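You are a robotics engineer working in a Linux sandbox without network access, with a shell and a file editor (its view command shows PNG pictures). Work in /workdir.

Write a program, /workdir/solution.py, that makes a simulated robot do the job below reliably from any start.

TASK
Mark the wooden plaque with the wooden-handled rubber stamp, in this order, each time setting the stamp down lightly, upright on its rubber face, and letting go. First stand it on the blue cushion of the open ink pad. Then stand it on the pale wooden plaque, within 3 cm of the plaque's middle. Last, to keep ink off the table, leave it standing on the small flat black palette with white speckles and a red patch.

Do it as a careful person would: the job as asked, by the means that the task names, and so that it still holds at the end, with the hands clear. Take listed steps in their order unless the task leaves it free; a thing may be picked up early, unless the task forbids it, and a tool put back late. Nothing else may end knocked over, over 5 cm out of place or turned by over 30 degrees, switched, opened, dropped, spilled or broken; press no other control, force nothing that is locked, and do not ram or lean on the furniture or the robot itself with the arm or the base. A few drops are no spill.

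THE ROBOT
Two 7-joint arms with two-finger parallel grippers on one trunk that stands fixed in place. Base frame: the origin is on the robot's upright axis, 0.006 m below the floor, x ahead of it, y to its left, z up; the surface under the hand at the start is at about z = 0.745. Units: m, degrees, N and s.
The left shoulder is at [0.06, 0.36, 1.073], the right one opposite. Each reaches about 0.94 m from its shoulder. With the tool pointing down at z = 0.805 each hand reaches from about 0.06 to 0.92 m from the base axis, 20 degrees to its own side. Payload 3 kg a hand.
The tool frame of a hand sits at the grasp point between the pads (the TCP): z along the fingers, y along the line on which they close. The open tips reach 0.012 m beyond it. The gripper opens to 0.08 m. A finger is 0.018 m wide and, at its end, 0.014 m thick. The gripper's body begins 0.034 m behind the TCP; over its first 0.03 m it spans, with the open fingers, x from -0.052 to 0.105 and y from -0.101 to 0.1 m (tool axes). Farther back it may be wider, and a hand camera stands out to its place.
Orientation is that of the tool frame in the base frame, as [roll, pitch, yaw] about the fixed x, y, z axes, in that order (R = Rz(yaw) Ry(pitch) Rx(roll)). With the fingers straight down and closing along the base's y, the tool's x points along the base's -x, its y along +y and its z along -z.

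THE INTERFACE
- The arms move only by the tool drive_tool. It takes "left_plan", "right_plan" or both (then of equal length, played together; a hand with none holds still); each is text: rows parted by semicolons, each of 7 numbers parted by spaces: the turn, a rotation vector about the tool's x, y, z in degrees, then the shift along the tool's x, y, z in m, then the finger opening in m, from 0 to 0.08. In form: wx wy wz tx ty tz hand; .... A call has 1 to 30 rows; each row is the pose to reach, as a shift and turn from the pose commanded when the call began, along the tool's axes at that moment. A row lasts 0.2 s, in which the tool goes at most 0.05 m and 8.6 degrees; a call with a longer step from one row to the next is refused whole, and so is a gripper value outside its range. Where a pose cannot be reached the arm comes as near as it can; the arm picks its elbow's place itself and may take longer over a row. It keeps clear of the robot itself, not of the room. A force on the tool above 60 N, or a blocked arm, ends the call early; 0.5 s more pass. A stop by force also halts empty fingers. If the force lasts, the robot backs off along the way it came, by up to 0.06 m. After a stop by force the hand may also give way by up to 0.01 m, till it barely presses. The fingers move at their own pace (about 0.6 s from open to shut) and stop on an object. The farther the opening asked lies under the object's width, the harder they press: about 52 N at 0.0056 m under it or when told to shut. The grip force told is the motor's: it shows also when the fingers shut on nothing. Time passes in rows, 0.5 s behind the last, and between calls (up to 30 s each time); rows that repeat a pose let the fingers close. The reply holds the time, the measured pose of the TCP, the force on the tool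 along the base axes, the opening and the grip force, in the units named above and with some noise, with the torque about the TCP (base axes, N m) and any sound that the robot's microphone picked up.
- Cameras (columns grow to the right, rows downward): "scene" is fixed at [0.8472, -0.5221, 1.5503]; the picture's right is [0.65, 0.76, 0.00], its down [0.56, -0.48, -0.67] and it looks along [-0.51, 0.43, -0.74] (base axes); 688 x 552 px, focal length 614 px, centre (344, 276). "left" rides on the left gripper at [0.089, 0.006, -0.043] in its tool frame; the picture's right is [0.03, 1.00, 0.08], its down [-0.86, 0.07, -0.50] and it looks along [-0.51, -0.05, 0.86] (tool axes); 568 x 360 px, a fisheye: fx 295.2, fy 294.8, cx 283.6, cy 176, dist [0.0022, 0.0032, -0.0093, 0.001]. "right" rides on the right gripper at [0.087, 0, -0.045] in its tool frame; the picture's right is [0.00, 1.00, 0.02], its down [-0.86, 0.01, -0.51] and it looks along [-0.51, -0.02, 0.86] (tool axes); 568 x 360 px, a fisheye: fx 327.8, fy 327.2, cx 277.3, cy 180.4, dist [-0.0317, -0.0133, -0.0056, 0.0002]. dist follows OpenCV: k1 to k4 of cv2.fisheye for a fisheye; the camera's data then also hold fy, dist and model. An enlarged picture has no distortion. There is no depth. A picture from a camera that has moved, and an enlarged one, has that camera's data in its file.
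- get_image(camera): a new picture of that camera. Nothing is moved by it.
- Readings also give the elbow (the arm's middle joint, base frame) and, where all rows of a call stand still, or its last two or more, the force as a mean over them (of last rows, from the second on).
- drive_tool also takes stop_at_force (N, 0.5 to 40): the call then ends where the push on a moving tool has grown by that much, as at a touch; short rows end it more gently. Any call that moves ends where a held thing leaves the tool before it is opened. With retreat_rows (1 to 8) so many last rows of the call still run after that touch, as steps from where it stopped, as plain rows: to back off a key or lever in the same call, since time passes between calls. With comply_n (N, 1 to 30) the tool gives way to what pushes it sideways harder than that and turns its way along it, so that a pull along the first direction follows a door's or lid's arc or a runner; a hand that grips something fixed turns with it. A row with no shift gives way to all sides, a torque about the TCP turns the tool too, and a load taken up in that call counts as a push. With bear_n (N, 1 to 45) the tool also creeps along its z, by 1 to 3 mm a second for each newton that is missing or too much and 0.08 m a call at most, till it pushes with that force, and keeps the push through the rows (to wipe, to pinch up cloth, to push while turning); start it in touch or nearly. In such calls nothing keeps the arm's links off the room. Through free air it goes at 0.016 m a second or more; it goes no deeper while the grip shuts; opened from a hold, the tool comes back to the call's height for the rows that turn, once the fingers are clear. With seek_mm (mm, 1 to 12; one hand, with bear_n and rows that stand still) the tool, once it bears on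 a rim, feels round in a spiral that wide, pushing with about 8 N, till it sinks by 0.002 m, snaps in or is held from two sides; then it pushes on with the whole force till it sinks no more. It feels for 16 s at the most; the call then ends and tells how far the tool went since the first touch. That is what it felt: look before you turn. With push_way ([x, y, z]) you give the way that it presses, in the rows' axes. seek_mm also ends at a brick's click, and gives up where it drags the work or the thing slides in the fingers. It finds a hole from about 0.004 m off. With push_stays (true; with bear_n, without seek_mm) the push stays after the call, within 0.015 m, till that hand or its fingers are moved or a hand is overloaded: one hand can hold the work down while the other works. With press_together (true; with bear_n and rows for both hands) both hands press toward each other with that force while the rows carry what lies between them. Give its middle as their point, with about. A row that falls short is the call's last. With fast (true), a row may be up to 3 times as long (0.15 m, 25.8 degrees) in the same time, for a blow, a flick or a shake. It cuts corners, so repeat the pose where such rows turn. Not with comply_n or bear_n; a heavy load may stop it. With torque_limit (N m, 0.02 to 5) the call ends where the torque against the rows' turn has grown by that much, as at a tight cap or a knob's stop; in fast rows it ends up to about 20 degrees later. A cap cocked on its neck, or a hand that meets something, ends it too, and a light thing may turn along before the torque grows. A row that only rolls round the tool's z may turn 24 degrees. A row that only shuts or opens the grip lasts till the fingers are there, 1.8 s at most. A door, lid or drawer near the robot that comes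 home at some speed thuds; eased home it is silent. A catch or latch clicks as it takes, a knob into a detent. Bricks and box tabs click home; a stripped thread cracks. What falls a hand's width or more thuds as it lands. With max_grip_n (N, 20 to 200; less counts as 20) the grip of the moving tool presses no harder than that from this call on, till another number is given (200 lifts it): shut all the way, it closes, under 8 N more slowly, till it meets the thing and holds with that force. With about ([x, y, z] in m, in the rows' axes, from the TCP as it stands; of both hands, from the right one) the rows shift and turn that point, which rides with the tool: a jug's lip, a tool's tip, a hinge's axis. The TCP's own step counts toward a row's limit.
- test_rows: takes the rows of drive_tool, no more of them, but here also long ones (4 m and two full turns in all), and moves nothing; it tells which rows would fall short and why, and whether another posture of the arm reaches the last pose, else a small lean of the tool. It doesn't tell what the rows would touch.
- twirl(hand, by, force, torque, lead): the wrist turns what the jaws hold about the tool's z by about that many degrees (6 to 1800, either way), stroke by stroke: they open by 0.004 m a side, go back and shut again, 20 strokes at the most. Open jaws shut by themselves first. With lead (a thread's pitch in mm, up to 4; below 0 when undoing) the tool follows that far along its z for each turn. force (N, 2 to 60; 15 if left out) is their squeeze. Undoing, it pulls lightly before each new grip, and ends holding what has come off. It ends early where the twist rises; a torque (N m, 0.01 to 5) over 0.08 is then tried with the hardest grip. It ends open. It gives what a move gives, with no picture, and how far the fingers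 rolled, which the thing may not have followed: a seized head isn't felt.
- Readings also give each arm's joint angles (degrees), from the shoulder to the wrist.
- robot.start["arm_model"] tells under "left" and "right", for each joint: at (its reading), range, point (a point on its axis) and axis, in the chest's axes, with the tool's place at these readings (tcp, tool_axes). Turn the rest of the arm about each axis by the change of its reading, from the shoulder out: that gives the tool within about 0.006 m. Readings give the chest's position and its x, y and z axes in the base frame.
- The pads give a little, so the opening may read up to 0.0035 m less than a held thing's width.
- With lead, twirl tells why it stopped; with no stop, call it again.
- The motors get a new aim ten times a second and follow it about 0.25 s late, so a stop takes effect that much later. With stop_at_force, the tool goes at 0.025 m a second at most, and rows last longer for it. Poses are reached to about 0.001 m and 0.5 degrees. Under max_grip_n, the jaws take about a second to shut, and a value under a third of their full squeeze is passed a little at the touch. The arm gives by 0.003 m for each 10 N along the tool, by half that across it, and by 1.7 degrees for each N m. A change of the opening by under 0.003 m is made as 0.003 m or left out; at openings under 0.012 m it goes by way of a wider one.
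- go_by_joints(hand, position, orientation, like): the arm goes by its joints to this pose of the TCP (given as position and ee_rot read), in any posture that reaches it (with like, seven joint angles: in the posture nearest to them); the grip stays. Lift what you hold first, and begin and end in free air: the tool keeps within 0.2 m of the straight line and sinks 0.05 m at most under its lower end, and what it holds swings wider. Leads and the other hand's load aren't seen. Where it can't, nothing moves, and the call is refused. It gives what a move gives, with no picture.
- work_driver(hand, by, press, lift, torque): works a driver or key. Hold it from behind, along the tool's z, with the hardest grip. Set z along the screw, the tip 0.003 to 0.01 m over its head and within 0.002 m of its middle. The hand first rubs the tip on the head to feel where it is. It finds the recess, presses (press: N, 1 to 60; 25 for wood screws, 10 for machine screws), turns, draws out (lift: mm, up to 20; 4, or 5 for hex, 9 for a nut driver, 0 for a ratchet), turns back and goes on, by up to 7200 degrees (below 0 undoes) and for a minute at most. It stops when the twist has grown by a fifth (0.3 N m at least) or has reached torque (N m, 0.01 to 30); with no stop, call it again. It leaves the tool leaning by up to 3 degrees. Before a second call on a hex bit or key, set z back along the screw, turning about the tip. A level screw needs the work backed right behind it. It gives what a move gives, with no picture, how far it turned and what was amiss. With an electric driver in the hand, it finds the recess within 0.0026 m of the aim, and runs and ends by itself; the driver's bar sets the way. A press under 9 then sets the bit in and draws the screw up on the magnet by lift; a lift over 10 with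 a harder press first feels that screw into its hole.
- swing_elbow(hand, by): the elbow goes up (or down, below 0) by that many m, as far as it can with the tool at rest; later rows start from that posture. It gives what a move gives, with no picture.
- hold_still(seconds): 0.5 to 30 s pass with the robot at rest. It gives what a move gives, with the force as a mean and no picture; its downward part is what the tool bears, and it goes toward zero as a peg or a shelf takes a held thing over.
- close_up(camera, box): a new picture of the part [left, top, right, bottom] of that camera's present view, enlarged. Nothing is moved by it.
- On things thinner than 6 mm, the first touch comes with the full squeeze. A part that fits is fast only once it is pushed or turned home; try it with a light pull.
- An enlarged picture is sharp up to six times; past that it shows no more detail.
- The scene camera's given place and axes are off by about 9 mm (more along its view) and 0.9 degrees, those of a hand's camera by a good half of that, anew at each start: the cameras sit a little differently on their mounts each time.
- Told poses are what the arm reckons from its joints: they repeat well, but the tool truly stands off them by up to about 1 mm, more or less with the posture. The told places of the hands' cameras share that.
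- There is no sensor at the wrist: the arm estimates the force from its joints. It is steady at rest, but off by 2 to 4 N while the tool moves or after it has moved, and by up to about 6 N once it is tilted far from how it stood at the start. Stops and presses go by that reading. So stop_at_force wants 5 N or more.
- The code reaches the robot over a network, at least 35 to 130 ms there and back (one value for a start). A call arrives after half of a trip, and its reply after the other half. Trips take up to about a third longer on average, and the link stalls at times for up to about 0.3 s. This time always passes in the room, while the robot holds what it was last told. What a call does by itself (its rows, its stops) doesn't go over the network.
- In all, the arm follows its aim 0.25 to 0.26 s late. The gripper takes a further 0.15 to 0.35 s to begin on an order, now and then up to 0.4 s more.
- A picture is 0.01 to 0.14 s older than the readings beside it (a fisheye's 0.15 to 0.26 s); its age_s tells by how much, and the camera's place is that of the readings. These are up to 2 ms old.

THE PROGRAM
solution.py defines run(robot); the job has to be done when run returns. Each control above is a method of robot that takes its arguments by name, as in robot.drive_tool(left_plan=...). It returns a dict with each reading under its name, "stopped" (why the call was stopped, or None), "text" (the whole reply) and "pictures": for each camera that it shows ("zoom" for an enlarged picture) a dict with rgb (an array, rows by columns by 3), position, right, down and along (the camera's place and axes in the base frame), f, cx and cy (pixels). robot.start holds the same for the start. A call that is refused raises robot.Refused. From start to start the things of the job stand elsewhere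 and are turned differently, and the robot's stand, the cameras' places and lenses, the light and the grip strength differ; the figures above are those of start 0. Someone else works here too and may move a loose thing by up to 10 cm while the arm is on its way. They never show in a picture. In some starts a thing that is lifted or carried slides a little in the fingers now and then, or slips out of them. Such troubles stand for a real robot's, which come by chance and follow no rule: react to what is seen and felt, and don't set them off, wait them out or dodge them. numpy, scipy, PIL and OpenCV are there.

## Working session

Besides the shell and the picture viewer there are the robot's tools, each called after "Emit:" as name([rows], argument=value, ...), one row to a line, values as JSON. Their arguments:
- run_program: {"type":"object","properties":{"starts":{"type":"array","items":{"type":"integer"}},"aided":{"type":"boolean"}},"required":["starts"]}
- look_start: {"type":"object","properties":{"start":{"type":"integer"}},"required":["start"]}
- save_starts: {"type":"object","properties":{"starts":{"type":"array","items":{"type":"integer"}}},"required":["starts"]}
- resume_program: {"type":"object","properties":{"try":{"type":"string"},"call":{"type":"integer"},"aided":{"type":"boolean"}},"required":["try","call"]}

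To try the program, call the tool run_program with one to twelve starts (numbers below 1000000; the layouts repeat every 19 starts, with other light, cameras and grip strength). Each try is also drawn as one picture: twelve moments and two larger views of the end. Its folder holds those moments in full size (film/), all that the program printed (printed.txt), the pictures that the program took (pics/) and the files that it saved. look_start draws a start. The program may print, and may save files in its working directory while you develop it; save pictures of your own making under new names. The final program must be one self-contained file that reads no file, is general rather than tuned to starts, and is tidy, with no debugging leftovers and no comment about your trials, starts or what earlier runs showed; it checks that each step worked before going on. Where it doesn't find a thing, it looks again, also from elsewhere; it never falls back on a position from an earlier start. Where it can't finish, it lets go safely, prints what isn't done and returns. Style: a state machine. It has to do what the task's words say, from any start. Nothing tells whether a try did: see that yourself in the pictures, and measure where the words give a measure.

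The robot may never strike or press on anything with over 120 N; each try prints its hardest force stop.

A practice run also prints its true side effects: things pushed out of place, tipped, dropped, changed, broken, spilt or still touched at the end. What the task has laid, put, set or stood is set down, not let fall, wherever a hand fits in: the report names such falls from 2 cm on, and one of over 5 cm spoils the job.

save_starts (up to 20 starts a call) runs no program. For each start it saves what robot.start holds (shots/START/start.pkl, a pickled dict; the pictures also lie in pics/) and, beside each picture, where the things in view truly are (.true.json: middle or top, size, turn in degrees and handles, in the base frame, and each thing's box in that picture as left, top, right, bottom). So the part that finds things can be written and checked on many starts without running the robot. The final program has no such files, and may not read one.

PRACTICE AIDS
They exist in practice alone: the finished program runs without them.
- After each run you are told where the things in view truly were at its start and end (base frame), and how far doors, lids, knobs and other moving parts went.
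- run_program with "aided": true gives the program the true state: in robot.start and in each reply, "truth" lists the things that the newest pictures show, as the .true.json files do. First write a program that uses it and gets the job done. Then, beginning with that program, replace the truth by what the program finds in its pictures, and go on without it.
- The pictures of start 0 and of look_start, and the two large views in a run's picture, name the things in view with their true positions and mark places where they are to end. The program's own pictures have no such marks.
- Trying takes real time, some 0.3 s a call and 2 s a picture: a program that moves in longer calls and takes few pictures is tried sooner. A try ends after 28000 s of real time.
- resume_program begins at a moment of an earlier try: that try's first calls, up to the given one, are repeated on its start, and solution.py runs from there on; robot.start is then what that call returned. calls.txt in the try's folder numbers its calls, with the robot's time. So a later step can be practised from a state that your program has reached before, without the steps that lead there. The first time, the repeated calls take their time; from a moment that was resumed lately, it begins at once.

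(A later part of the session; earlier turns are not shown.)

View /workdir/dev/m0.png

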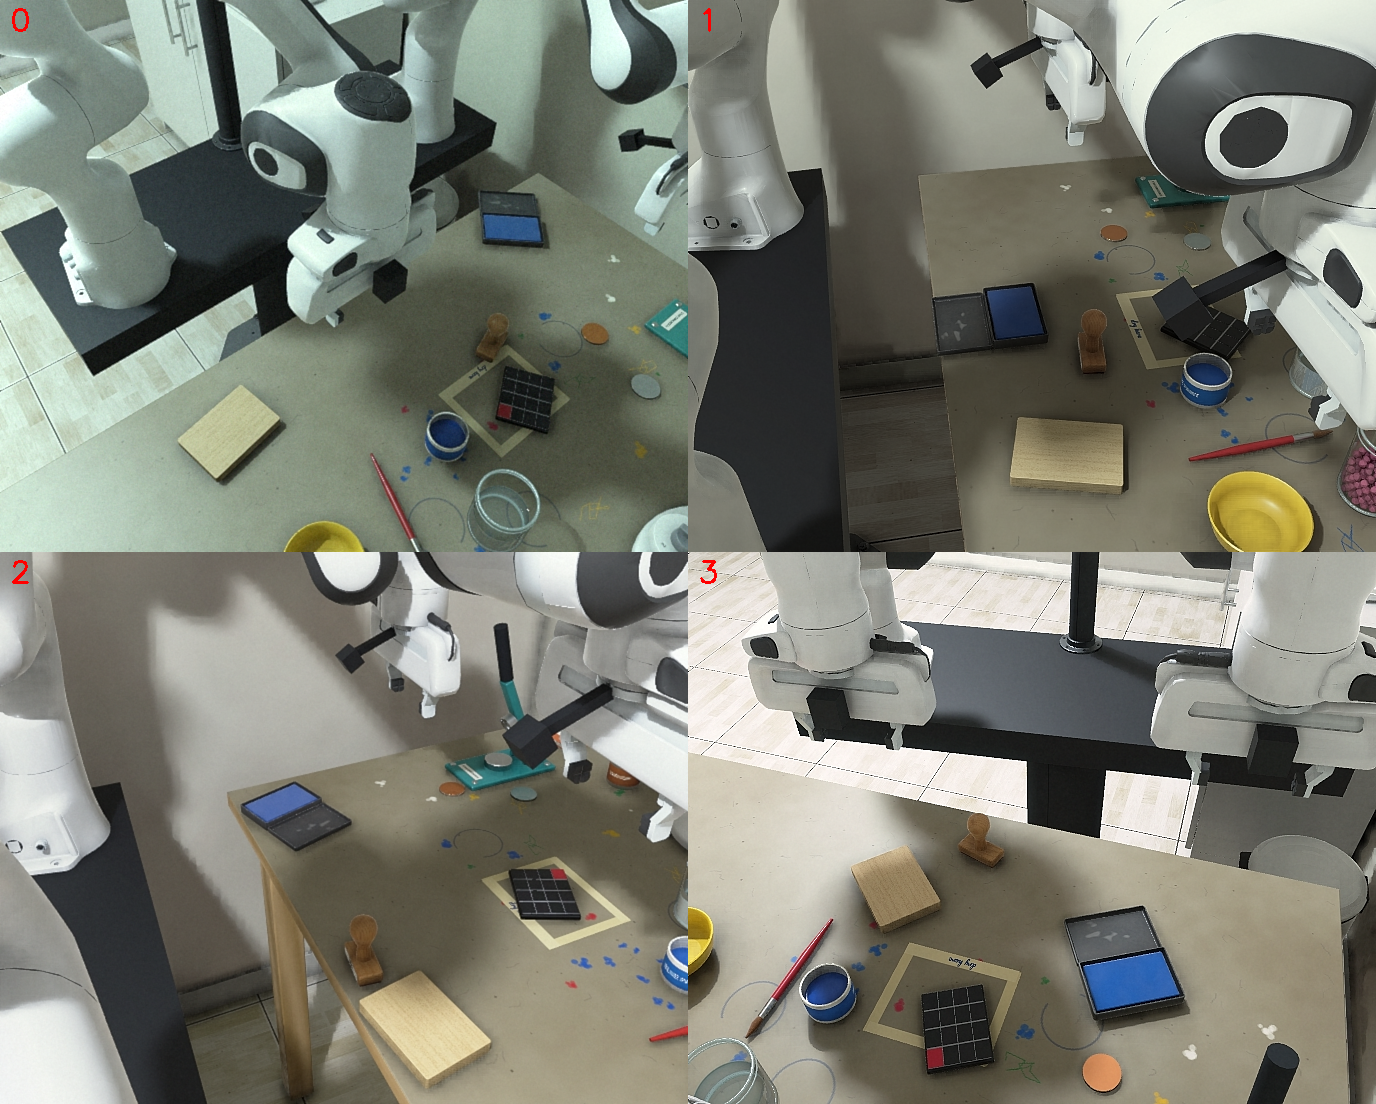

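View /workdir/dev/m1.png

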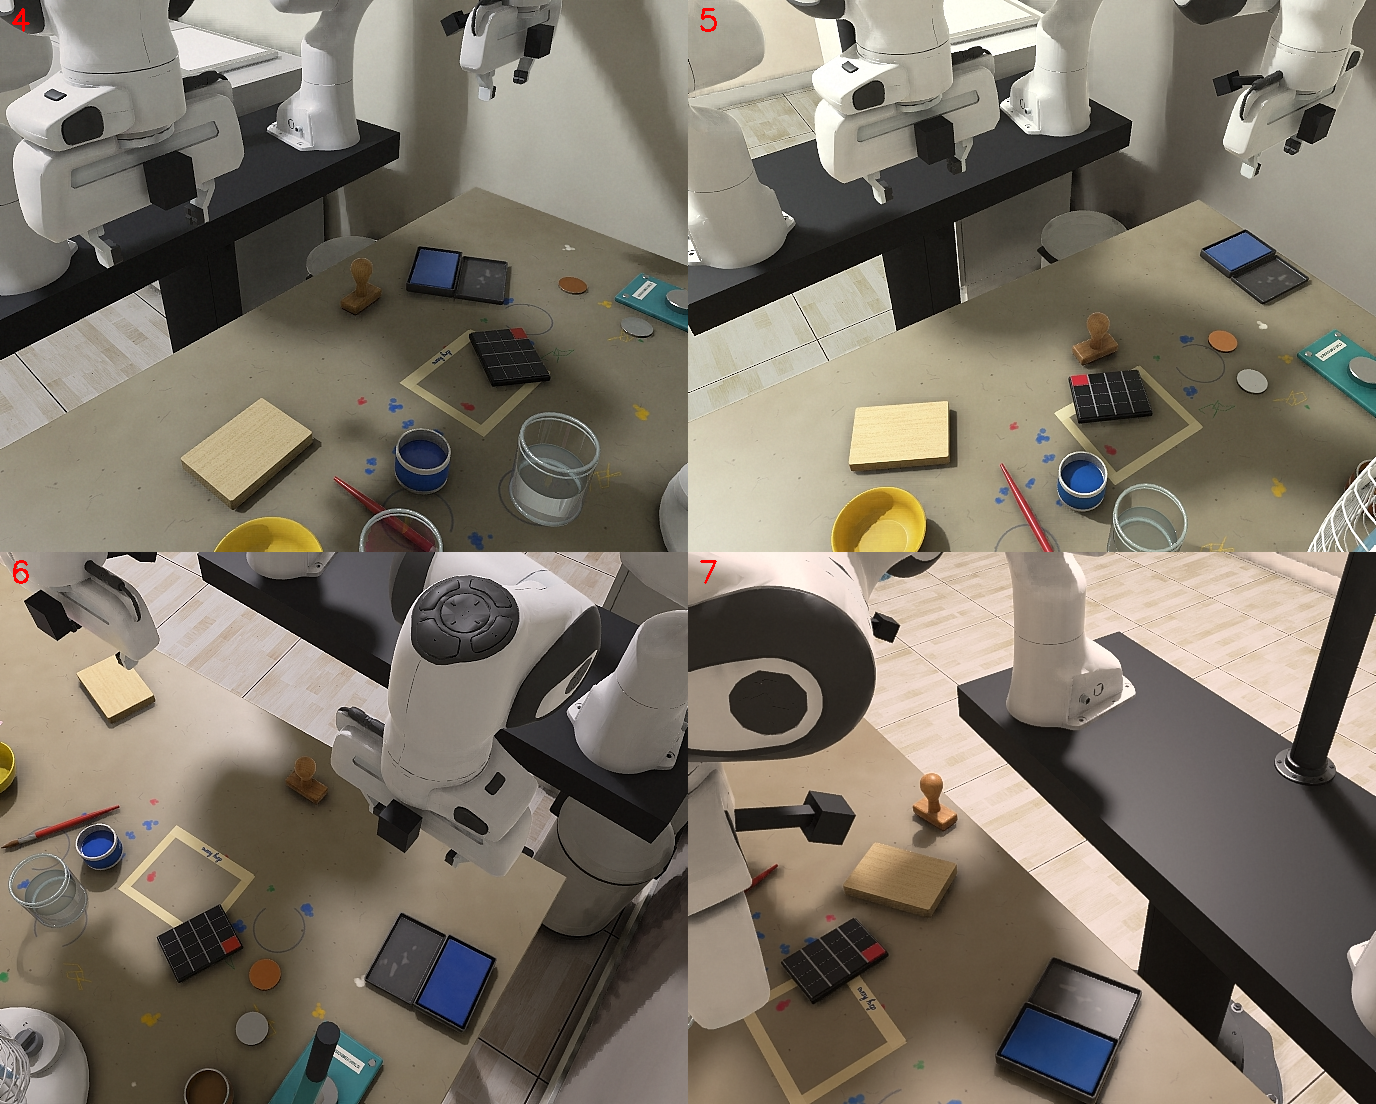

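View /workdir/dev/m2.png

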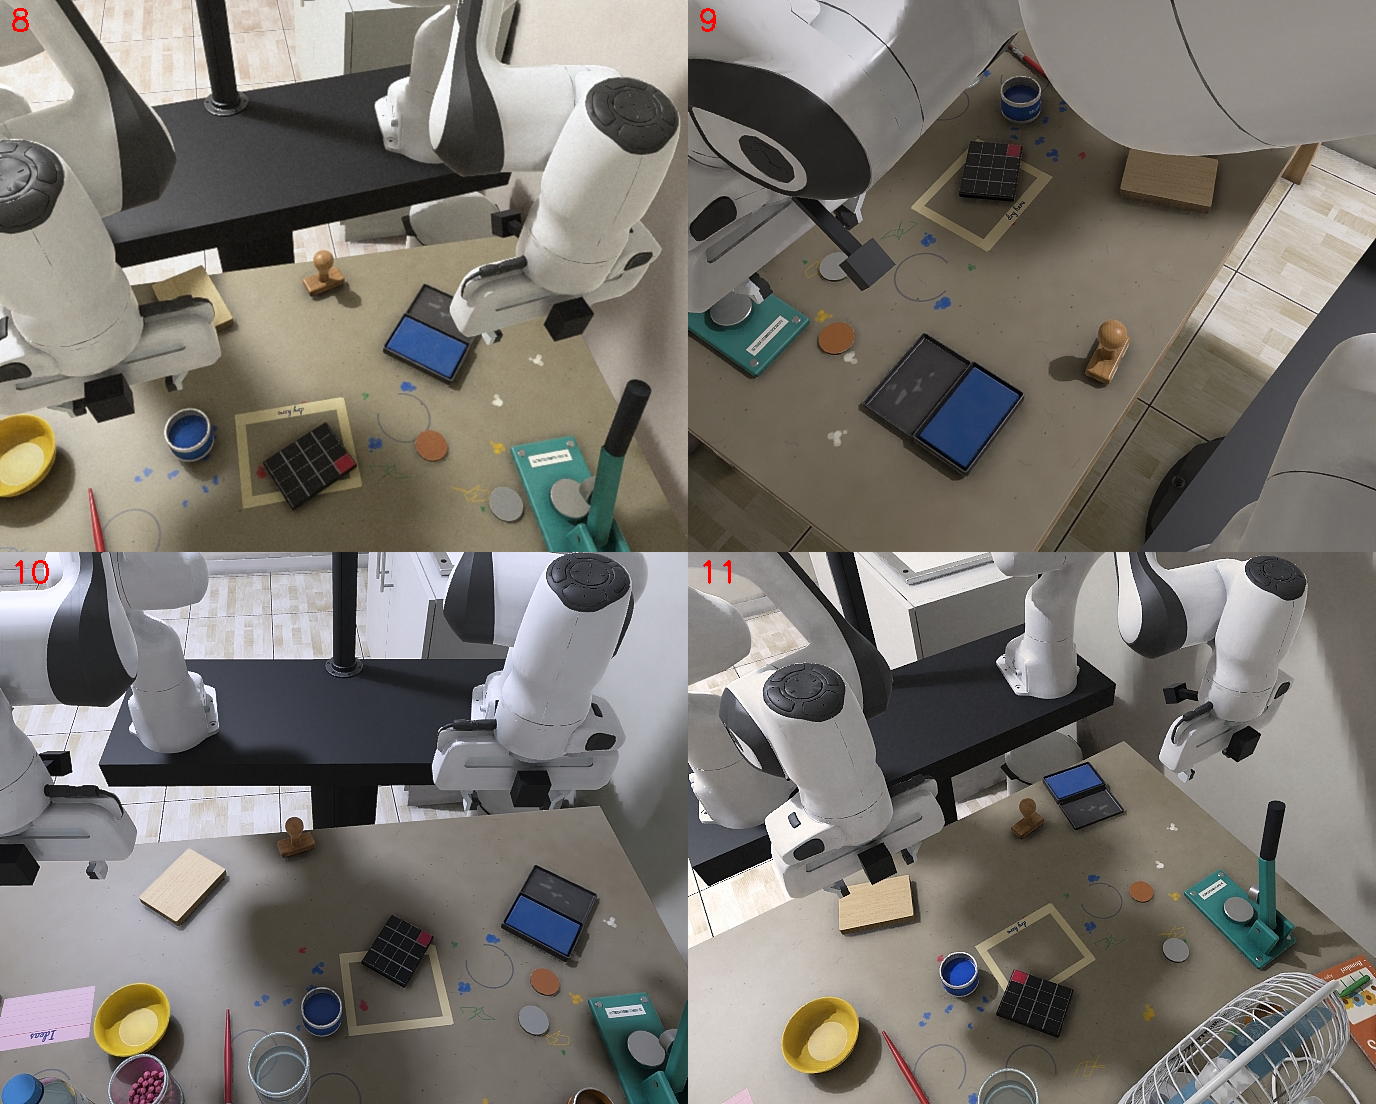

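View /workdir/dev/m3.png

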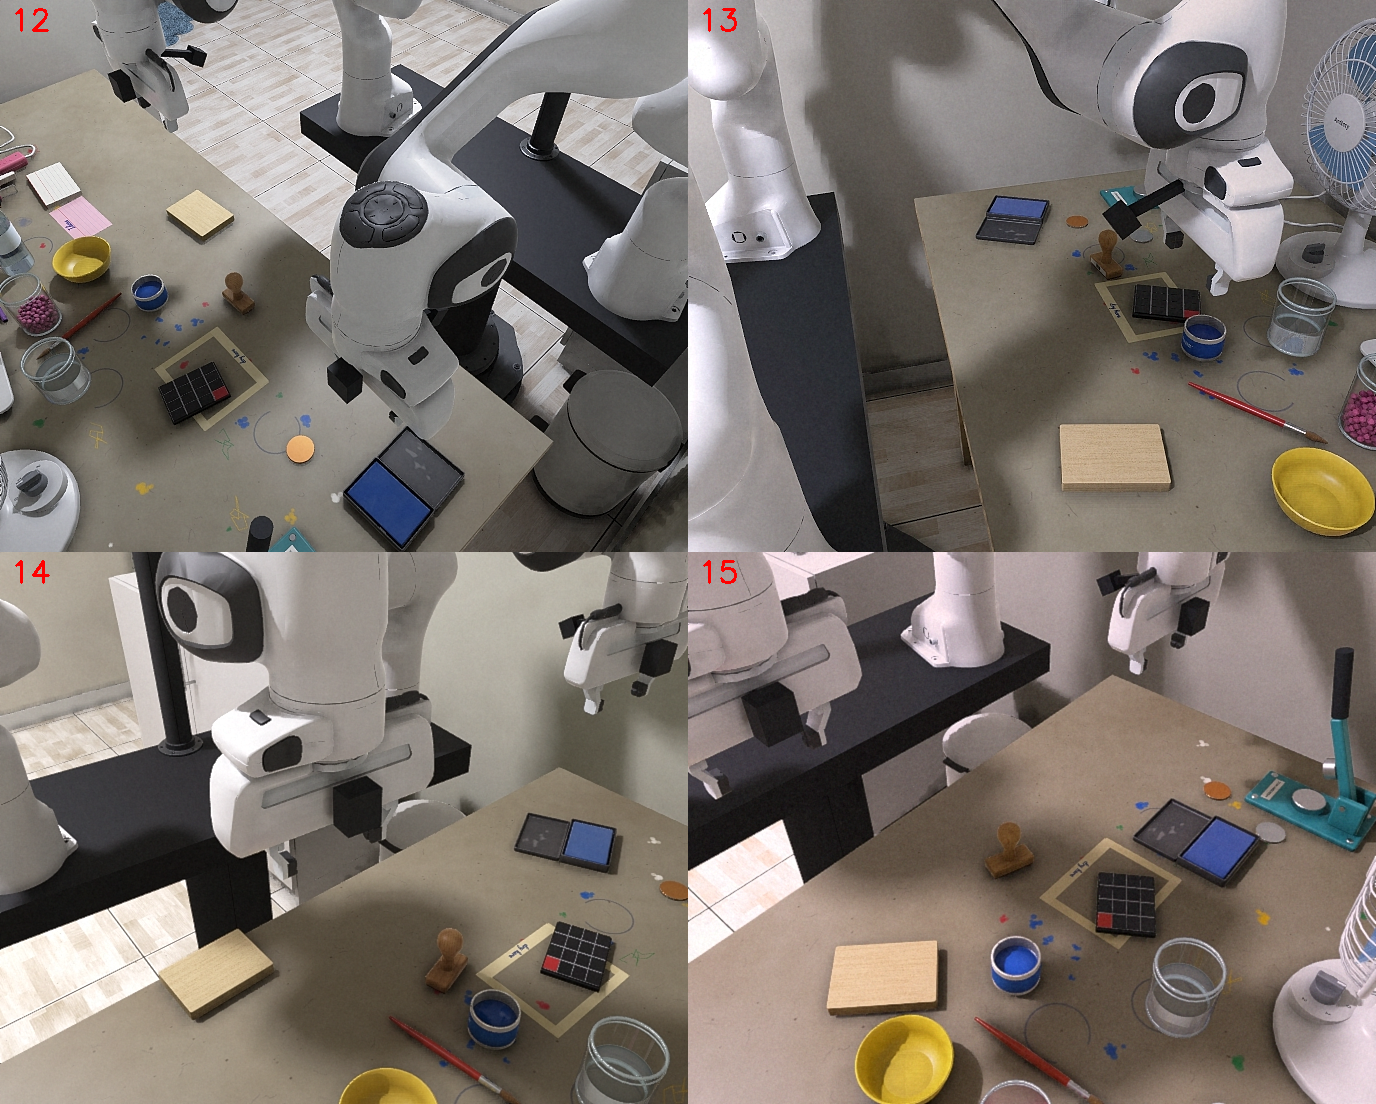

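View /workdir/dev/m4.png

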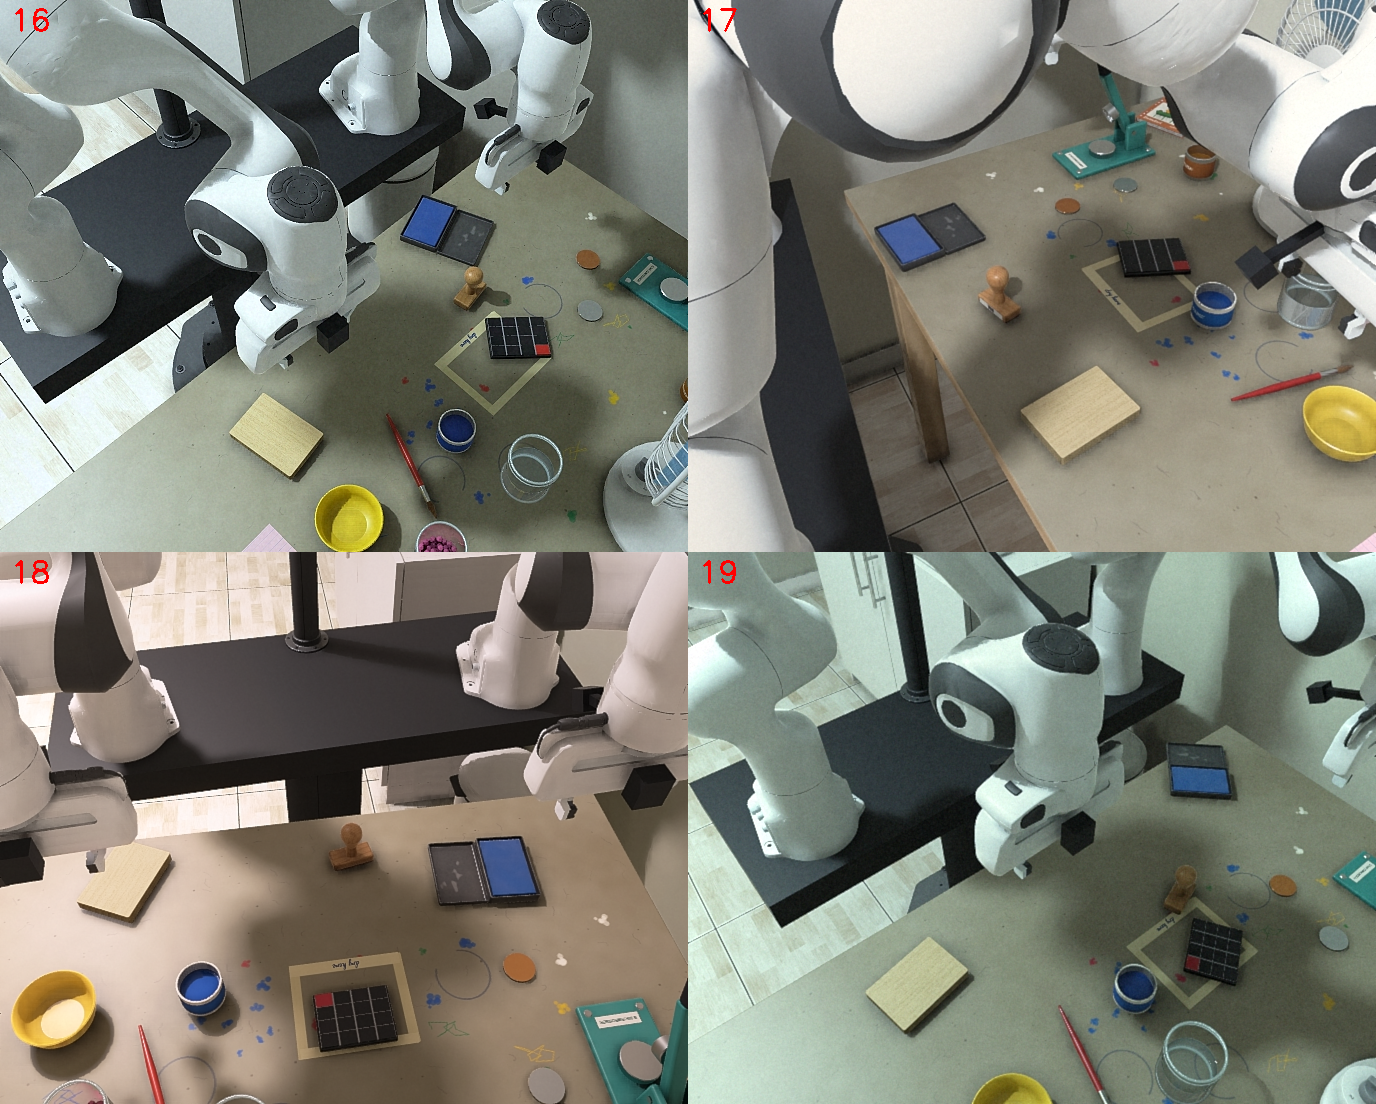

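```bash
cd /workdir; python -c "
import json,pickle
for i in range(19):
    s=pickle.load(open(f'shots/{i}/start.pkl','rb'))
    print('---',i,s['left_position'],s['left_ee_rot'],s['right_position'],s['right_ee_rot'],s['pictures']['scene']['position'],s['chest position'])
    T={}
    for c in ['scene','left','right']:
        for t in json.load(open(f'shots/{i}/pics/000_{c}.true.json'))['things']:
            T[(t['name'],tuple(t.get('centre',t.get('top'))))]=t
    oth=[]
    for (n,c),t in T.items():
        if n in('rubber stamp','ink pad','wooden plaque','black paint palette'): print('   ',n,c,t['size'],t['yaw'],t.get('tilt'),t.get('foot_top_z'))
        else: oth.append((n,c[:2],t.get('foot_top_z',[0,c[2]])[1]))
    print('     tall',[o for o in oth if o[2]>0.81])
"
```

```text
--- 0 [0.6503, 0.2405, 0.9673] [-179.9, 0.0, -179.8] [0.4925, -0.1942, 0.9653] [180.0, 0.1, -179.9] [ 0.8472 -0.5221  1.5503] [-0.0001, 0.0001, 1.073]
    rubber stamp (0.565, 0.014, 0.784) [0.062, 0.032, 0.078] -72.0 0 [0.745, 0.823]
    ink pad (0.417, 0.238, 0.759) [0.096, 0.058] 45.0 None None
    wooden plaque (0.43, -0.385, 0.753) [0.12, 0.084, 0.016] -81.0 0 [0.745, 0.761]
    black paint palette (0.661, -0.019, 0.75) [0.075, 0.094, 0.009] -148.0 0 [0.745, 0.755]
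    ink pad (0.391, 0.264, 0.754) [0.11, 0.144, 0.016] 45.0 0 [0.745, 0.762]
     tall [('embosser lever', (0.786, 0.277), 0.888), ('water jar', (0.754, -0.192), 0.83), ('bottle cap', (0.74, -0.473), 0.927), ('bead jar', (0.779, -0.363), 0.84), ('water bottle', (0.74, -0.473), 0.923)]
--- 1 [0.481, 0.063, 1.0152] [180.0, 0.0, -180.0] [0.5135, -0.4138, 1.0524] [-180.0, -0.1, -180.0] [ 0.2416 -0.7574  1.4265] [-0.0001, 0.0001, 1.0731]
    rubber stamp (0.484, -0.087, 0.788) [0.062, 0.032, 0.078] -101.0 0 [0.749, 0.827]
    ink pad (0.406, 0.008, 0.763) [0.096, 0.058] 86.0 None None
    wooden plaque (0.411, -0.233, 0.757) [0.12, 0.084, 0.016] 161.0 0 [0.749, 0.765]
    black paint palette (0.648, -0.075, 0.754) [0.078, 0.097, 0.01] 38.0 0 [0.749, 0.759]
    ink pad (0.37, 0.011, 0.757) [0.11, 0.144, 0.016] 86.0 0 [0.749, 0.765]
     tall [('bottle cap', (0.734, -0.557), 0.931), ('glue stick cap', (0.675, -0.614), 0.85), ('bead jar', (0.711, -0.35), 0.844), ('water bottle', (0.734, -0.557), 0.927), ('glue stick', (0.675, -0.614), 0.839)]
--- 2 [0.564, 0.1968, 0.9497] [180.0, 0.0, 179.9] [0.5245, -0.2455, 1.0453] [180.0, 0.1, -180.0] [ 0.1396 -0.6076  1.3354] [0.0, 0.0, 1.0731]
    rubber stamp (0.373, -0.077, 0.787) [0.062, 0.032, 0.078] -96.0 0 [0.748, 0.826]
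    ink pad (0.39, 0.29, 0.762) [0.096, 0.058] -161.0 None None
    wooden plaque (0.395, -0.186, 0.756) [0.12, 0.084, 0.016] 101.0 0 [0.748, 0.764]
    black paint palette (0.643, -0.05, 0.752) [0.076, 0.097, 0.009] -24.0 0 [0.748, 0.757]
    ink pad (0.402, 0.256, 0.756) [0.11, 0.144, 0.016] -161.0 0 [0.748, 0.764]
     tall [('embosser lever', (0.779, 0.264), 0.89), ('bottle cap', (0.772, -0.523), 0.929), ('water jar', (0.804, -0.165), 0.833), ('bead jar', (0.81, -0.404), 0.843), ('water bottle', (0.772, -0.523), 0.926)]
--- 3 [0.5566, 0.2456, 1.0097] [180.0, 0.0, 180.0] [0.4904, -0.1914, 0.9565] [180.0, -0.1, 179.9] [1.0627 0.1264 1.3999] [0.0002, -0.0, 1.073]
    rubber stamp (0.45, -0.064, 0.77) [0.062, 0.032, 0.078] -113.0 0 [0.731, 0.809]
    ink pad (0.629, 0.163, 0.745) [0.096, 0.058] 113.0 None None
    wooden plaque (0.537, -0.162, 0.739) [0.12, 0.084, 0.016] -140.0 0 [0.731, 0.747]
    black paint palette (0.719, -0.026, 0.736) [0.073, 0.097, 0.009] -69.0 0 [0.731, 0.741]
    ink pad (0.595, 0.149, 0.739) [0.11, 0.144, 0.016] 113.0 0 [0.731, 0.748]
     tall [('embosser lever', (0.86, 0.253), 0.874), ('water jar', (0.848, -0.221), 0.816), ('bead jar', (0.818, -0.361), 0.826)]
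--- 4 [0.5788, 0.1711, 1.0208] [-180.0, 0.0, 179.9] [0.5431, -0.3935, 1.0125] [-180.0, 0.0, 180.0] [ 1.0059 -0.6463  1.2933] [-0.0002, -0.0002, 1.0731]
    rubber stamp (0.525, -0.076, 0.782) [0.062, 0.032, 0.078] -89.0 0 [0.743, 0.821]
    ink pad (0.564, 0.056, 0.757) [0.096, 0.058] -63.0 None None
    wooden plaque (0.613, -0.372, 0.751) [0.12, 0.084, 0.016] 91.0 0 [0.743, 0.759]
    black paint palette (0.747, -0.042, 0.748) [0.076, 0.098, 0.01] 50.0 0 [0.743, 0.753]
    ink pad (0.596, 0.072, 0.751) [0.11, 0.144, 0.016] -63.0 0 [0.743, 0.759]
     tall [('embosser lever', (0.891, 0.212), 0.886), ('bottle cap', (0.846, -0.559), 0.924), ('bead jar', (0.84, -0.4), 0.838), ('water bottle', (0.846, -0.559), 0.921)]
--- 5 [0.6675, 0.196, 0.9982] [-180.0, 0.0, -180.0] [0.4878, -0.2272, 1.0406] [180.0, -0.1, 180.0] [ 1.0304 -0.5127  1.4185] [-0.0, 0.0001, 1.0731]
    rubber stamp (0.618, -0.05, 0.774) [0.062, 0.032, 0.078] -101.0 0 [0.735, 0.813]
    ink pad (0.609, 0.294, 0.749) [0.096, 0.058] -97.0 None None
    wooden plaque (0.572, -0.342, 0.743) [0.12, 0.084, 0.016] 57.0 0 [0.735, 0.751]
    black paint palette (0.689, -0.089, 0.74) [0.075, 0.1, 0.01] 149.0 0 [0.735, 0.744]
    ink pad (0.645, 0.29, 0.743) [0.11, 0.144, 0.016] -97.0 0 [0.735, 0.751]
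     tall [('embosser lever', (0.895, 0.213), 0.878)]
--- 6 [0.5512, 0.2617, 1.0186] [-180.0, 0.0, -180.0] [0.5842, -0.166, 1.0458] [-180.0, -0.1, 180.0] [0.8508 0.3995 1.6047] [-0.0002, 0.0, 1.0729]
    rubber stamp (0.452, 0.021, 0.778) [0.062, 0.032, 0.078] -89.0 0 [0.739, 0.817]
    ink pad (0.568, 0.37, 0.753) [0.096, 0.058] -171.0 None None
    wooden plaque (0.496, -0.359, 0.747) [0.12, 0.084, 0.016] -106.0 0 [0.739, 0.755]
    black paint palette (0.735, 0.065, 0.744) [0.073, 0.096, 0.009] 68.0 0 [0.739, 0.749]
    ink pad (0.574, 0.335, 0.747) [0.11, 0.144, 0.016] -171.0 0 [0.739, 0.756]
     tall [('embosser lever', (0.796, 0.315), 0.882), ('water jar', (0.813, -0.129), 0.824), ('bottle cap', (0.85, -0.413), 0.921), ('bead jar', (0.866, -0.285), 0.834), ('water bottle', (0.85, -0.413), 0.917)]
--- 7 [0.6684, 0.1366, 1.0398] [-180.0, 0.0, 179.9] [0.4573, -0.2658, 0.9412] [180.0, 0.0, 179.9] [0.6526 0.5136 1.4185] [0.0001, -0.0, 1.073]
    rubber stamp (0.353, -0.21, 0.776) [0.062, 0.032, 0.078] -74.0 0 [0.737, 0.815]
    ink pad (0.419, 0.188, 0.751) [0.096, 0.058] 121.0 None None
    wooden plaque (0.447, -0.122, 0.745) [0.12, 0.084, 0.016] 127.0 0 [0.737, 0.753]
    black paint palette (0.565, -0.052, 0.741) [0.072, 0.1, 0.009] 99.0 0 [0.737, 0.746]
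     tall [('desk fan vanes', (0.918, 0.043), 1.002), ('embosser lever', (0.724, 0.349), 0.879), ('bead jar', (0.764, -0.326), 0.832), ('water jar', (0.75, -0.084), 0.822)]
--- 8 [0.606, 0.2205, 0.9374] [-180.0, 0.0, -180.0] [0.5638, -0.2148, 0.9415] [180.0, 0.0, -180.0] [ 0.9029 -0.1114  1.4893] [0.0001, -0.0, 1.0732]
    rubber stamp (0.337, 0.059, 0.77) [0.062, 0.032, 0.078] -80.0 0 [0.731, 0.809]
    ink pad (0.498, 0.168, 0.745) [0.096, 0.058] 42.0 None None
    wooden plaque (0.32, -0.145, 0.739) [0.12, 0.084, 0.016] -167.0 0 [0.731, 0.747]
    black paint palette (0.613, -0.042, 0.736) [0.073, 0.098, 0.009] 17.0 0 [0.731, 0.74]
    ink pad (0.474, 0.194, 0.739) [0.11, 0.144, 0.016] 42.0 0 [0.731, 0.747]
     tall [('embosser lever', (0.762, 0.248), 0.874), ('water jar', (0.752, -0.214), 0.816), ('bead jar', (0.682, -0.39), 0.826), ('desk fan vanes', (0.893, -0.09), 0.996)]
--- 9 [0.4929, 0.4273, 1.0253] [-180.0, -0.1, 180.0] [0.6312, -0.0107, 1.0393] [180.0, 0.0, -180.0] [0.1196 0.5854 1.5155] [-0.0, -0.0002, 1.073]
    rubber stamp (0.318, 0.214, 0.775) [0.062, 0.032, 0.078] -76.0 0 [0.736, 0.814]
    ink pad (0.387, 0.372, 0.75) [0.096, 0.058] -84.0 None None
    wooden plaque (0.419, -0.052, 0.744) [0.12, 0.084, 0.016] 26.0 0 [0.736, 0.752]
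    black paint palette (0.61, 0.092, 0.74) [0.074, 0.096, 0.009] -146.0 0 [0.736, 0.745]
    ink pad (0.423, 0.376, 0.744) [0.11, 0.144, 0.016] -84.0 0 [0.736, 0.752]
     tall [('embosser lever', (0.696, 0.459), 0.879), ('water jar', (0.777, -0.021), 0.821), ('desk fan vanes', (0.902, 0.161), 1.001), ('bead jar', (0.783, -0.227), 0.831)]
--- 10 [0.5053, 0.194, 1.0094] [180.0, 0.0, 179.9] [0.6179, -0.3256, 1.029] [-180.0, 0.0, 180.0] [ 0.9624 -0.0289  1.5259] [0.0, 0.0001, 1.073]
    rubber stamp (0.369, -0.091, 0.773) [0.062, 0.032, 0.078] -70.0 0 [0.734, 0.812]
    ink pad (0.533, 0.305, 0.748) [0.096, 0.058] 55.0 None None
    wooden plaque (0.452, -0.274, 0.742) [0.12, 0.084, 0.016] 147.0 0 [0.734, 0.75]
    black paint palette (0.57, 0.074, 0.739) [0.076, 0.098, 0.009] 58.0 0 [0.734, 0.744]
    ink pad (0.503, 0.325, 0.742) [0.11, 0.144, 0.016] 55.0 0 [0.734, 0.75]
     tall [('bottle cap', (0.811, -0.342), 0.916), ('water bottle', (0.811, -0.342), 0.912), ('bead jar', (0.783, -0.254), 0.829), ('embosser lever', (0.735, 0.396), 0.877), ('glue stick cap', (0.867, -0.442), 0.832), ('glue stick', (0.867, -0.442), 0.821)]
--- 11 [0.6208, 0.255, 0.9697] [-180.0, 0.0, 179.9] [0.5189, -0.2443, 0.9568] [-180.0, 0.1, -180.0] [ 0.9625 -0.3044  1.5295] [0.0, 0.0, 1.0731]
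    rubber stamp (0.42, 0.059, 0.777) [0.062, 0.032, 0.078] -80.0 0 [0.738, 0.816]
    ink pad (0.379, 0.2, 0.752) [0.096, 0.058] -98.0 None None
    wooden plaque (0.421, -0.25, 0.746) [0.12, 0.084, 0.016] 70.0 0 [0.738, 0.754]
    black paint palette (0.711, -0.122, 0.743) [0.075, 0.098, 0.01] 126.0 0 [0.738, 0.748]
    ink pad (0.414, 0.194, 0.746) [0.11, 0.144, 0.016] -98.0 0 [0.738, 0.754]
     tall [('embosser lever', (0.783, 0.243), 0.881), ('water jar', (0.817, -0.235), 0.823), ('bead jar', (0.768, -0.421), 0.833), ('water bottle', (0.8, -0.503), 0.916)]
--- 12 [0.635, 0.2708, 0.9447] [-180.0, 0.0, 179.9] [0.5781, -0.3287, 1.0006] [-180.0, 0.1, 179.9] [0.8726 0.4991 1.5243] [-0.0002, 0.0002, 1.073]
    rubber stamp (0.616, -0.093, 0.771) [0.062, 0.032, 0.078] -86.0 0 [0.732, 0.81]
    ink pad (0.659, 0.343, 0.746) [0.096, 0.058] 95.0 None None
    wooden plaque (0.551, -0.332, 0.74) [0.12, 0.084, 0.016] -83.0 0 [0.732, 0.748]
    black paint palette (0.773, 0.014, 0.737) [0.073, 0.096, 0.009] 80.0 0 [0.732, 0.742]
    ink pad (0.623, 0.34, 0.74) [0.11, 0.144, 0.016] 95.0 0 [0.732, 0.748]
     tall [('embosser lever', (0.862, 0.329), 0.875), ('bottle cap', (0.888, -0.447), 0.914), ('water bottle', (0.888, -0.447), 0.91), ('bead jar', (0.904, -0.288), 0.827)]
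--- 13 [0.612, 0.2869, 1.0382] [179.9, -0.1, 180.0] [0.5439, -0.2324, 0.9546] [180.0, 0.0, 179.9] [ 0.2092 -0.6962  1.3254] [-0.0002, -0.0, 1.073]
    rubber stamp (0.58, 0.062, 0.777) [0.062, 0.032, 0.078] -84.0 0 [0.738, 0.816]
    ink pad (0.496, 0.292, 0.752) [0.096, 0.058] 150.0 None None
    wooden plaque (0.43, -0.301, 0.746) [0.12, 0.084, 0.016] 162.0 0 [0.738, 0.754]
    black paint palette (0.629, -0.059, 0.743) [0.076, 0.102, 0.01] -119.0 0 [0.738, 0.747]
    ink pad (0.478, 0.26, 0.746) [0.11, 0.144, 0.016] 150.0 0 [0.738, 0.754]
     tall [('embosser lever', (0.76, 0.265), 0.881), ('water jar', (0.763, -0.188), 0.823), ('bead jar', (0.744, -0.355), 0.833), ('bottle cap', (0.729, -0.491), 0.919), ('water bottle', (0.729, -0.491), 0.916)]
--- 14 [0.5304, 0.3801, 1.0142] [-180.0, 0.1, 180.0] [0.6125, -0.1225, 1.0257] [180.0, 0.0, 180.0] [ 1.0242 -0.363   1.3757] [-0.0, -0.0001, 1.0728]
    rubber stamp (0.6, 0.052, 0.775) [0.062, 0.032, 0.078] -68.0 0 [0.736, 0.814]
    ink pad (0.522, 0.416, 0.75) [0.096, 0.058] 122.0 None None
    wooden plaque (0.439, -0.192, 0.744) [0.12, 0.084, 0.016] 97.0 0 [0.736, 0.752]
    black paint palette (0.671, 0.215, 0.741) [0.073, 0.1, 0.01] -150.0 0 [0.736, 0.746]
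    ink pad (0.491, 0.396, 0.744) [0.11, 0.144, 0.016] 122.0 0 [0.736, 0.752]
     tall [('bottle cap', (0.844, -0.234), 0.918), ('embosser lever', (0.779, 0.498), 0.879), ('water bottle', (0.844, -0.234), 0.914), ('bead jar', (0.856, -0.108), 0.831), ('water jar', (0.826, 0.087), 0.821)]
--- 15 [0.5539, 0.2684, 0.9642] [180.0, 0.0, 180.0] [0.5, -0.2711, 1.051] [180.0, -0.1, -180.0] [ 0.9744 -0.4588  1.4073] [-0.0002, -0.0001, 1.073]
    rubber stamp (0.543, -0.015, 0.785) [0.062, 0.032, 0.078] -106.0 0 [0.746, 0.824]
    ink pad (0.738, 0.203, 0.76) [0.096, 0.058] 94.0 None None
    wooden plaque (0.568, -0.245, 0.754) [0.12, 0.084, 0.016] 48.0 0 [0.746, 0.762]
    black paint palette (0.701, 0.038, 0.751) [0.075, 0.098, 0.01] -143.0 0 [0.746, 0.756]
    ink pad (0.702, 0.2, 0.754) [0.11, 0.144, 0.016] 94.0 0 [0.746, 0.762]
     tall [('embosser lever', (0.791, 0.376), 0.889), ('bottle cap', (0.834, -0.449), 0.927), ('bead jar', (0.816, -0.284), 0.841), ('water bottle', (0.834, -0.449), 0.924)]
--- 16 [0.4619, 0.278, 0.9487] [-180.0, 0.0, 180.0] [0.5004, -0.1739, 0.9855] [180.0, 0.0, -180.0] [ 0.8926 -0.4544  1.837 ] [0.0002, 0.0001, 1.073]
    rubber stamp (0.491, 0.169, 0.77) [0.062, 0.032, 0.078] -77.0 0 [0.731, 0.809]
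    ink pad (0.332, 0.223, 0.745) [0.096, 0.058] -65.0 None None
    wooden plaque (0.481, -0.244, 0.739) [0.12, 0.084, 0.016] 14.0 0 [0.731, 0.747]
    black paint palette (0.603, 0.168, 0.736) [0.077, 0.1, 0.01] -39.0 0 [0.731, 0.741]
    ink pad (0.365, 0.238, 0.74) [0.11, 0.144, 0.016] -65.0 0 [0.731, 0.748]
     tall [('embosser lever', (0.725, 0.435), 0.874), ('bead jar', (0.776, -0.192), 0.826), ('bottle cap', (0.807, -0.372), 0.913), ('water jar', (0.774, -0.004), 0.816), ('water bottle', (0.807, -0.372), 0.909)]
--- 17 [0.5471, 0.2638, 1.0195] [180.0, 0.0, 179.9] [0.633, -0.2742, 0.9577] [180.0, 0.0, 179.9] [ 0.1801 -0.6355  1.4381] [0.0, -0.0001, 1.073]
    rubber stamp (0.392, 0.036, 0.783) [0.062, 0.032, 0.078] -70.0 0 [0.744, 0.822]
    ink pad (0.311, 0.222, 0.758) [0.096, 0.058] -80.0 None None
    wooden plaque (0.418, -0.179, 0.752) [0.12, 0.084, 0.016] -167.0 0 [0.744, 0.76]
    black paint palette (0.645, 0.044, 0.749) [0.078, 0.101, 0.009] -108.0 0 [0.744, 0.754]
     tall [('embosser lever', (0.708, 0.333), 0.887), ('bead jar', (0.792, -0.34), 0.839), ('bottle cap', (0.777, -0.478), 0.926), ('water jar', (0.784, -0.136), 0.829), ('water bottle', (0.777, -0.478), 0.922)]
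--- 18 [0.578, 0.2142, 0.9964] [180.0, 0.0, 180.0] [0.5349, -0.3748, 0.9756] [180.0, 0.0, -180.0] [ 0.9799 -0.175   1.5001] [0.0, -0.0001, 1.073]
    rubber stamp (0.406, -0.028, 0.775) [0.062, 0.032, 0.078] -83.0 0 [0.736, 0.814]
    ink pad (0.473, 0.191, 0.75) [0.096, 0.058] 172.0 None None
    wooden plaque (0.382, -0.356, 0.744) [0.12, 0.084, 0.016] 150.0 0 [0.736, 0.752]
    black paint palette (0.652, -0.075, 0.74) [0.073, 0.096, 0.009] 177.0 0 [0.736, 0.745]
    ink pad (0.468, 0.156, 0.744) [0.11, 0.144, 0.016] 172.0 0 [0.736, 0.752]
     tall [('embosser lever', (0.785, 0.239), 0.878), ('bead jar', (0.733, -0.381), 0.831), ('water jar', (0.781, -0.223), 0.821), ('water bottle', (0.8, -0.57), 0.914)]
```

```bash
cd /workdir; cat > dev/common.py <<'EOF'
import numpy as np, cv2
from scipy.spatial.transform import Rotation as Rot
def pose(r,h): return np.array(r[h+'_position']), Rot.from_euler('xyz',r[h+'_ee_rot'],degrees=True).as_matrix()
def ori(head,tilt=0):
    return Rot.from_euler('z',head,degrees=True).as_matrix()@Rot.from_euler('y',-tilt,degrees=True).as_matrix()@np.diag([-1.,1,-1])
class B:
    def __init__(s,robot): s.r=robot; s.last=robot.start; s.op={'left':.08,'right':.08}
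    def move(s,h,p,R=None,op=None,step=.04,**kw):
        p0,R0=pose(s.last,h)
        if R is None: R=R0
        if op is not None: s.op[h]=op
        w=Rot.from_matrix(R0.T@R).as_rotvec(degrees=True); t=R0.T@(np.array(p)-p0)
        n=int(max(1,np.ceil(np.linalg.norm(w)/8),np.ceil(np.linalg.norm(t)/step)))
        rows=';'.join(' '.join('%.5f'%v for v in [*(w*k/n),*(t*k/n),s.op[h]]) for k in range(1,n+1))
        s.last=s.r.drive_tool(**{h+'_plan':rows},**kw); return s.last
def project(c,P):
    d=np.atleast_2d(P)-c['position']; x=d@c['right']; y=d@c['down']; z=d@c['along']
    if c.get('model')=='fisheye':
        r=np.hypot(x,y); th=np.arctan2(r,z); k=c['dist']; td=th*(1+k[0]*th**2+k[1]*th**4+k[2]*th**6+k[3]*th**8)
        return np.stack([c['cx']+c['f']*td*x/r,c['cy']+c['fy']*td*y/r],-1)
    return np.stack([c['cx']+c['f']*x/z,c['cy']+c.get('fy',c['f'])*y/z],-1)
EOF
cat dev/common.py > solution.py; cat >> solution.py <<'EOF'
def run(robot):
    b=B(robot); T={}
    for t in robot.start['truth']:
        T[t['name']+('_top' if 'top' in t else '')]=t
    sc=robot.start['pictures']['scene']
    for n in ['rubber stamp','ink pad','wooden plaque','black paint palette']:
        u,v=project(sc,T[n]['centre'])[0]
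        r=robot.close_up(camera='scene',box=[int(u-60),int(v-50),int(u+60),int(v+50)])
        print(r['text']); print({k:(v if k!='rgb' else v.shape) for k,v in r['pictures']['zoom'].items()}, list(r.keys()))
    s=np.array(T['rubber stamp']['handles'][0])
    r=b.move('left',s+[0,0,.12],ori(-30)); print(r['text'],list(r['pictures']))
    r=robot.close_up(camera='left',box=[0,0,568,360]); print({k:(v if k!='rgb' else v.shape) for k,v in r['pictures']['zoom'].items()})
    r=b.move('left',s,ori(-30)); print(r['text'])
    r=b.move('left',s,op=0,max_grip_n=40); print(r['text'])
    r=b.move('left',s+[0,0,.06]); print(r['text'], r['truth'][0])
    r=robot.close_up(camera='left',box=[180,140,400,360]); print({k:(v if k!='rgb' else v.shape) for k,v in r['pictures']['zoom'].items()})
    pad=np.array(T['ink pad_top']['top']); d=(T['ink pad_top']['yaw']-T['rubber stamp']['yaw']+90)%180-90
    r=b.move('left',pad+[0,0,.061+.04],ori(-30+d)); print(r['text'], r['truth'][0])
    r=b.move('left',pad+[0,0,.061-.01],step=.003,stop_at_force=5); print(r['text'], r['truth'][0])
    p,_=pose(r,'left')
    r=b.move('left',p,op=.08); print(r['text'], r['truth'][0])
    r=b.move('left',p+[0,0,.06]); print(r['text'], r['truth'][0])
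EOF
```

```text
(no output)
```

Emit:
run_program(starts=[3], aided=true)

```text
start 3: the program ran to its end; ended at 15 s after 14 calls; force stops 0; side effects: none; picture: runs/002_start3/film.png
truly, at the start (base frame, m): rubber stamp middle [0.45, -0.064, 0.77], turned -113.0 degrees; ink pad top [0.629, 0.163, 0.745], turned 113.0 degrees; wooden plaque middle [0.537, -0.162, 0.739], turned -140.0 degrees; black paint palette middle [0.719, -0.026, 0.736], turned -69.0 degrees; ink pad middle [0.595, 0.149, 0.739], turned 113.0 degrees; paint brush middle [0.689, -0.24, 0.737], turned -9.0 degrees; paint pot middle [0.714, -0.179, 0.751], turned -118.0 degrees; embosser lever middle [0.86, 0.253, 0.874], turned to -65.0 degrees (shut -65.0, open 0.0); foiled card token middle [0.742, 0.142, 0.733], turned -74.0 degrees; yellow bowl middle [0.691, -0.391, 0.751], turned -63.0 degrees; foiled card token middle [0.826, 0.181, 0.733], turned -87.0 degrees; water jar middle [0.848, -0.221, 0.774], turned -63.0 degrees; bead jar middle [0.818, -0.361, 0.779], turned -55.0 degrees; index card middle [0.62, -0.545, 0.732], its own corners [[0.586, -0.479, 0.732], [0.578, -0.606, 0.732], [0.654, -0.611, 0.732], [0.661, -0.484, 0.732]], 100% lying open
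truly, at the end (base frame, m): rubber stamp middle [0.45, -0.064, 0.77], turned -113.0 degrees; ink pad top [0.629, 0.163, 0.745], turned 113.0 degrees; wooden plaque middle [0.537, -0.162, 0.739], turned -140.0 degrees; black paint palette middle [0.719, -0.026, 0.736], turned -69.0 degrees; ink pad middle [0.595, 0.149, 0.739], turned 113.0 degrees; foiled card token middle [0.742, 0.142, 0.733], turned -74.0 degrees; foiled card token middle [0.826, 0.181, 0.733], turned -87.0 degrees; embosser lever middle [0.86, 0.253, 0.874], turned to -65.0 degrees (shut -65.0, open 0.0); paint brush middle [0.689, -0.24, 0.737], turned -9.0 degrees; paint pot middle [0.714, -0.179, 0.751], turned -118.0 degrees; yellow bowl middle [0.691, -0.391, 0.751], turned -63.0 degrees; varnish pot middle [0.972, 0.126, 0.754], turned -60.0 degrees; water jar middle [0.848, -0.221, 0.774], turned -63.0 degrees; bead jar middle [0.818, -0.361, 0.779], turned -55.0 degrees; desk fan speed dial middle [0.964, -0.081, 0.779], turned to 0.0 degrees (shut 0.0, open 120.0); index card middle [0.62, -0.545, 0.732], its own corners [[0.586, -0.479, 0.732], [0.578, -0.606, 0.732], [0.654, -0.611, 0.732], [0.661, -0.484, 0.732]], 100% lying open
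truly, parts that move: embosser lever turns from -65 (shut) to 0 (open) degrees: -65 at the start, -65 to -65 on the way, -65 at the end; desk fan speed dial turns from 0 (shut) to 120 (open) degrees: 0 at the start, 0 to 0 on the way, 0 at the end
0.5, -0.3, -1.5]
right_ft_torque: [-0.12, -0.26, -0.02]
right_opening: 0.0801
right_grip_force: 0.1
right_joint angles: [16.5, -4.6, 4.9, 142.8, 0.7, 42.0, 21.0]
right_elbow: [0.1121, -0.3369, 1.3952]
left joints allow a turn about the tool's z of: [280.0, -120.0]
chest position: [0.0002, -0.0, 1.073]
chest axes: [[1.0, 0.0, 0.0], [0.0, 1.0, 0.0], [0.0, 0.0, 1.0]] {'name': 'rubber stamp', 'centre': [0.45, -0.064, 0.77], 'size': [0.062, 0.032, 0.078], 'yaw': -113.0, 'tilt': 0, 'foot_top_z': [0.731, 0.809], 'handles': [[0.45, -0.064, 0.792]]}
clock: 14.1
left_position: [0.6291, 0.1636, 0.7965]
left_ee_rot: [179.7, 0.2, -164.4]
left_force: [0.2, 0.0, 1.1]
left_mean force: [0.25, -0.02, 1.17]
left_ft_torque: [0.11, 0.17, -0.05]
left_opening: 0.0799
left_grip_force: 0.2
left_joint angles: [4.3, 35.0, 14.5, 114.6, -16.3, 32.3, 45.6]
left_elbow: [0.3042, 0.3207, 1.2859]
right_position: [0.4903, -0.1914, 0.9565]
right_ee_rot: [-180.0, -0.1, 179.9]
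right_force: [-0.5, -0.4, -1.6]
right_mean force: [-0.46, -0.27, -1.66]
right_ft_torque: [-0.12, -0.27, -0.01]
right_opening: 0.0801
right_grip_force: 0.0
right_joint angles: [16.5, -4.6, 4.9, 142.7, 0.7, 42.0, 21.0]
right_elbow: [0.1121, -0.3369, 1.3952]
left joints allow a turn about the tool's z of: [280.0, -120.0]
chest position: [0.0002, -0.0, 1.073]
chest axes: [[1.0, 0.0, 0.0], [0.0, 1.0, 0.0], [0.0, 0.0, 1.0]] {'name': 'rubber stamp', 'centre': [0.45, -0.064, 0.77], 'size': [0.062, 0.032, 0.078], 'yaw': -113.0, 'tilt': 0, 'foot_top_z': [0.731, 0.809], 'handles': [[0.45, -0.064, 0.792]]}
clock: 15.1
left_position: [0.6294, 0.1635, 0.8572]
left_ee_rot: [179.7, 0.3, -164.4]
left_force: [0.8, -0.4, 0.6]
left_ft_torque: [-0.03, 0.33, 0.07]
left_opening: 0.0799
left_grip_force: 0.1
left_joint angles: [1.2, 27.9, 18.2, 115.7, -14.3, 38.4, 44.3]
left_elbow: [0.277, 0.33, 1.3152]
right_position: [0.4905, -0.1913, 0.9565]
right_ee_rot: [-180.0, -0.2, 179.9]
right_force: [-0.1, -0.1, -1.9]
right_ft_torque: [0.06, 0.01, -0.08]
right_opening: 0.0801
right_grip_force: 0.1
right_joint angles: [16.5, -4.6, 4.9, 142.7, 0.7, 42.0, 21.0]
right_elbow: [0.1121, -0.3369, 1.3952]
left joints allow a turn about the tool's z of: [280.0, -120.0]
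chest position: [0.0004, 0.0001, 1.073]
chest axes: [[1.0, 0.0, -0.0002], [0.0, 1.0, -0.0001], [0.0002, 0.0001, 1.0]] {'name': 'rubber stamp', 'centre': [0.45, -0.064, 0.77], 'size': [0.062, 0.032, 0.078], 'yaw': -113.0, 'tilt': 0, 'foot_top_z': [0.731, 0.809], 'handles': [[0.45, -0.064, 0.792]]}
```

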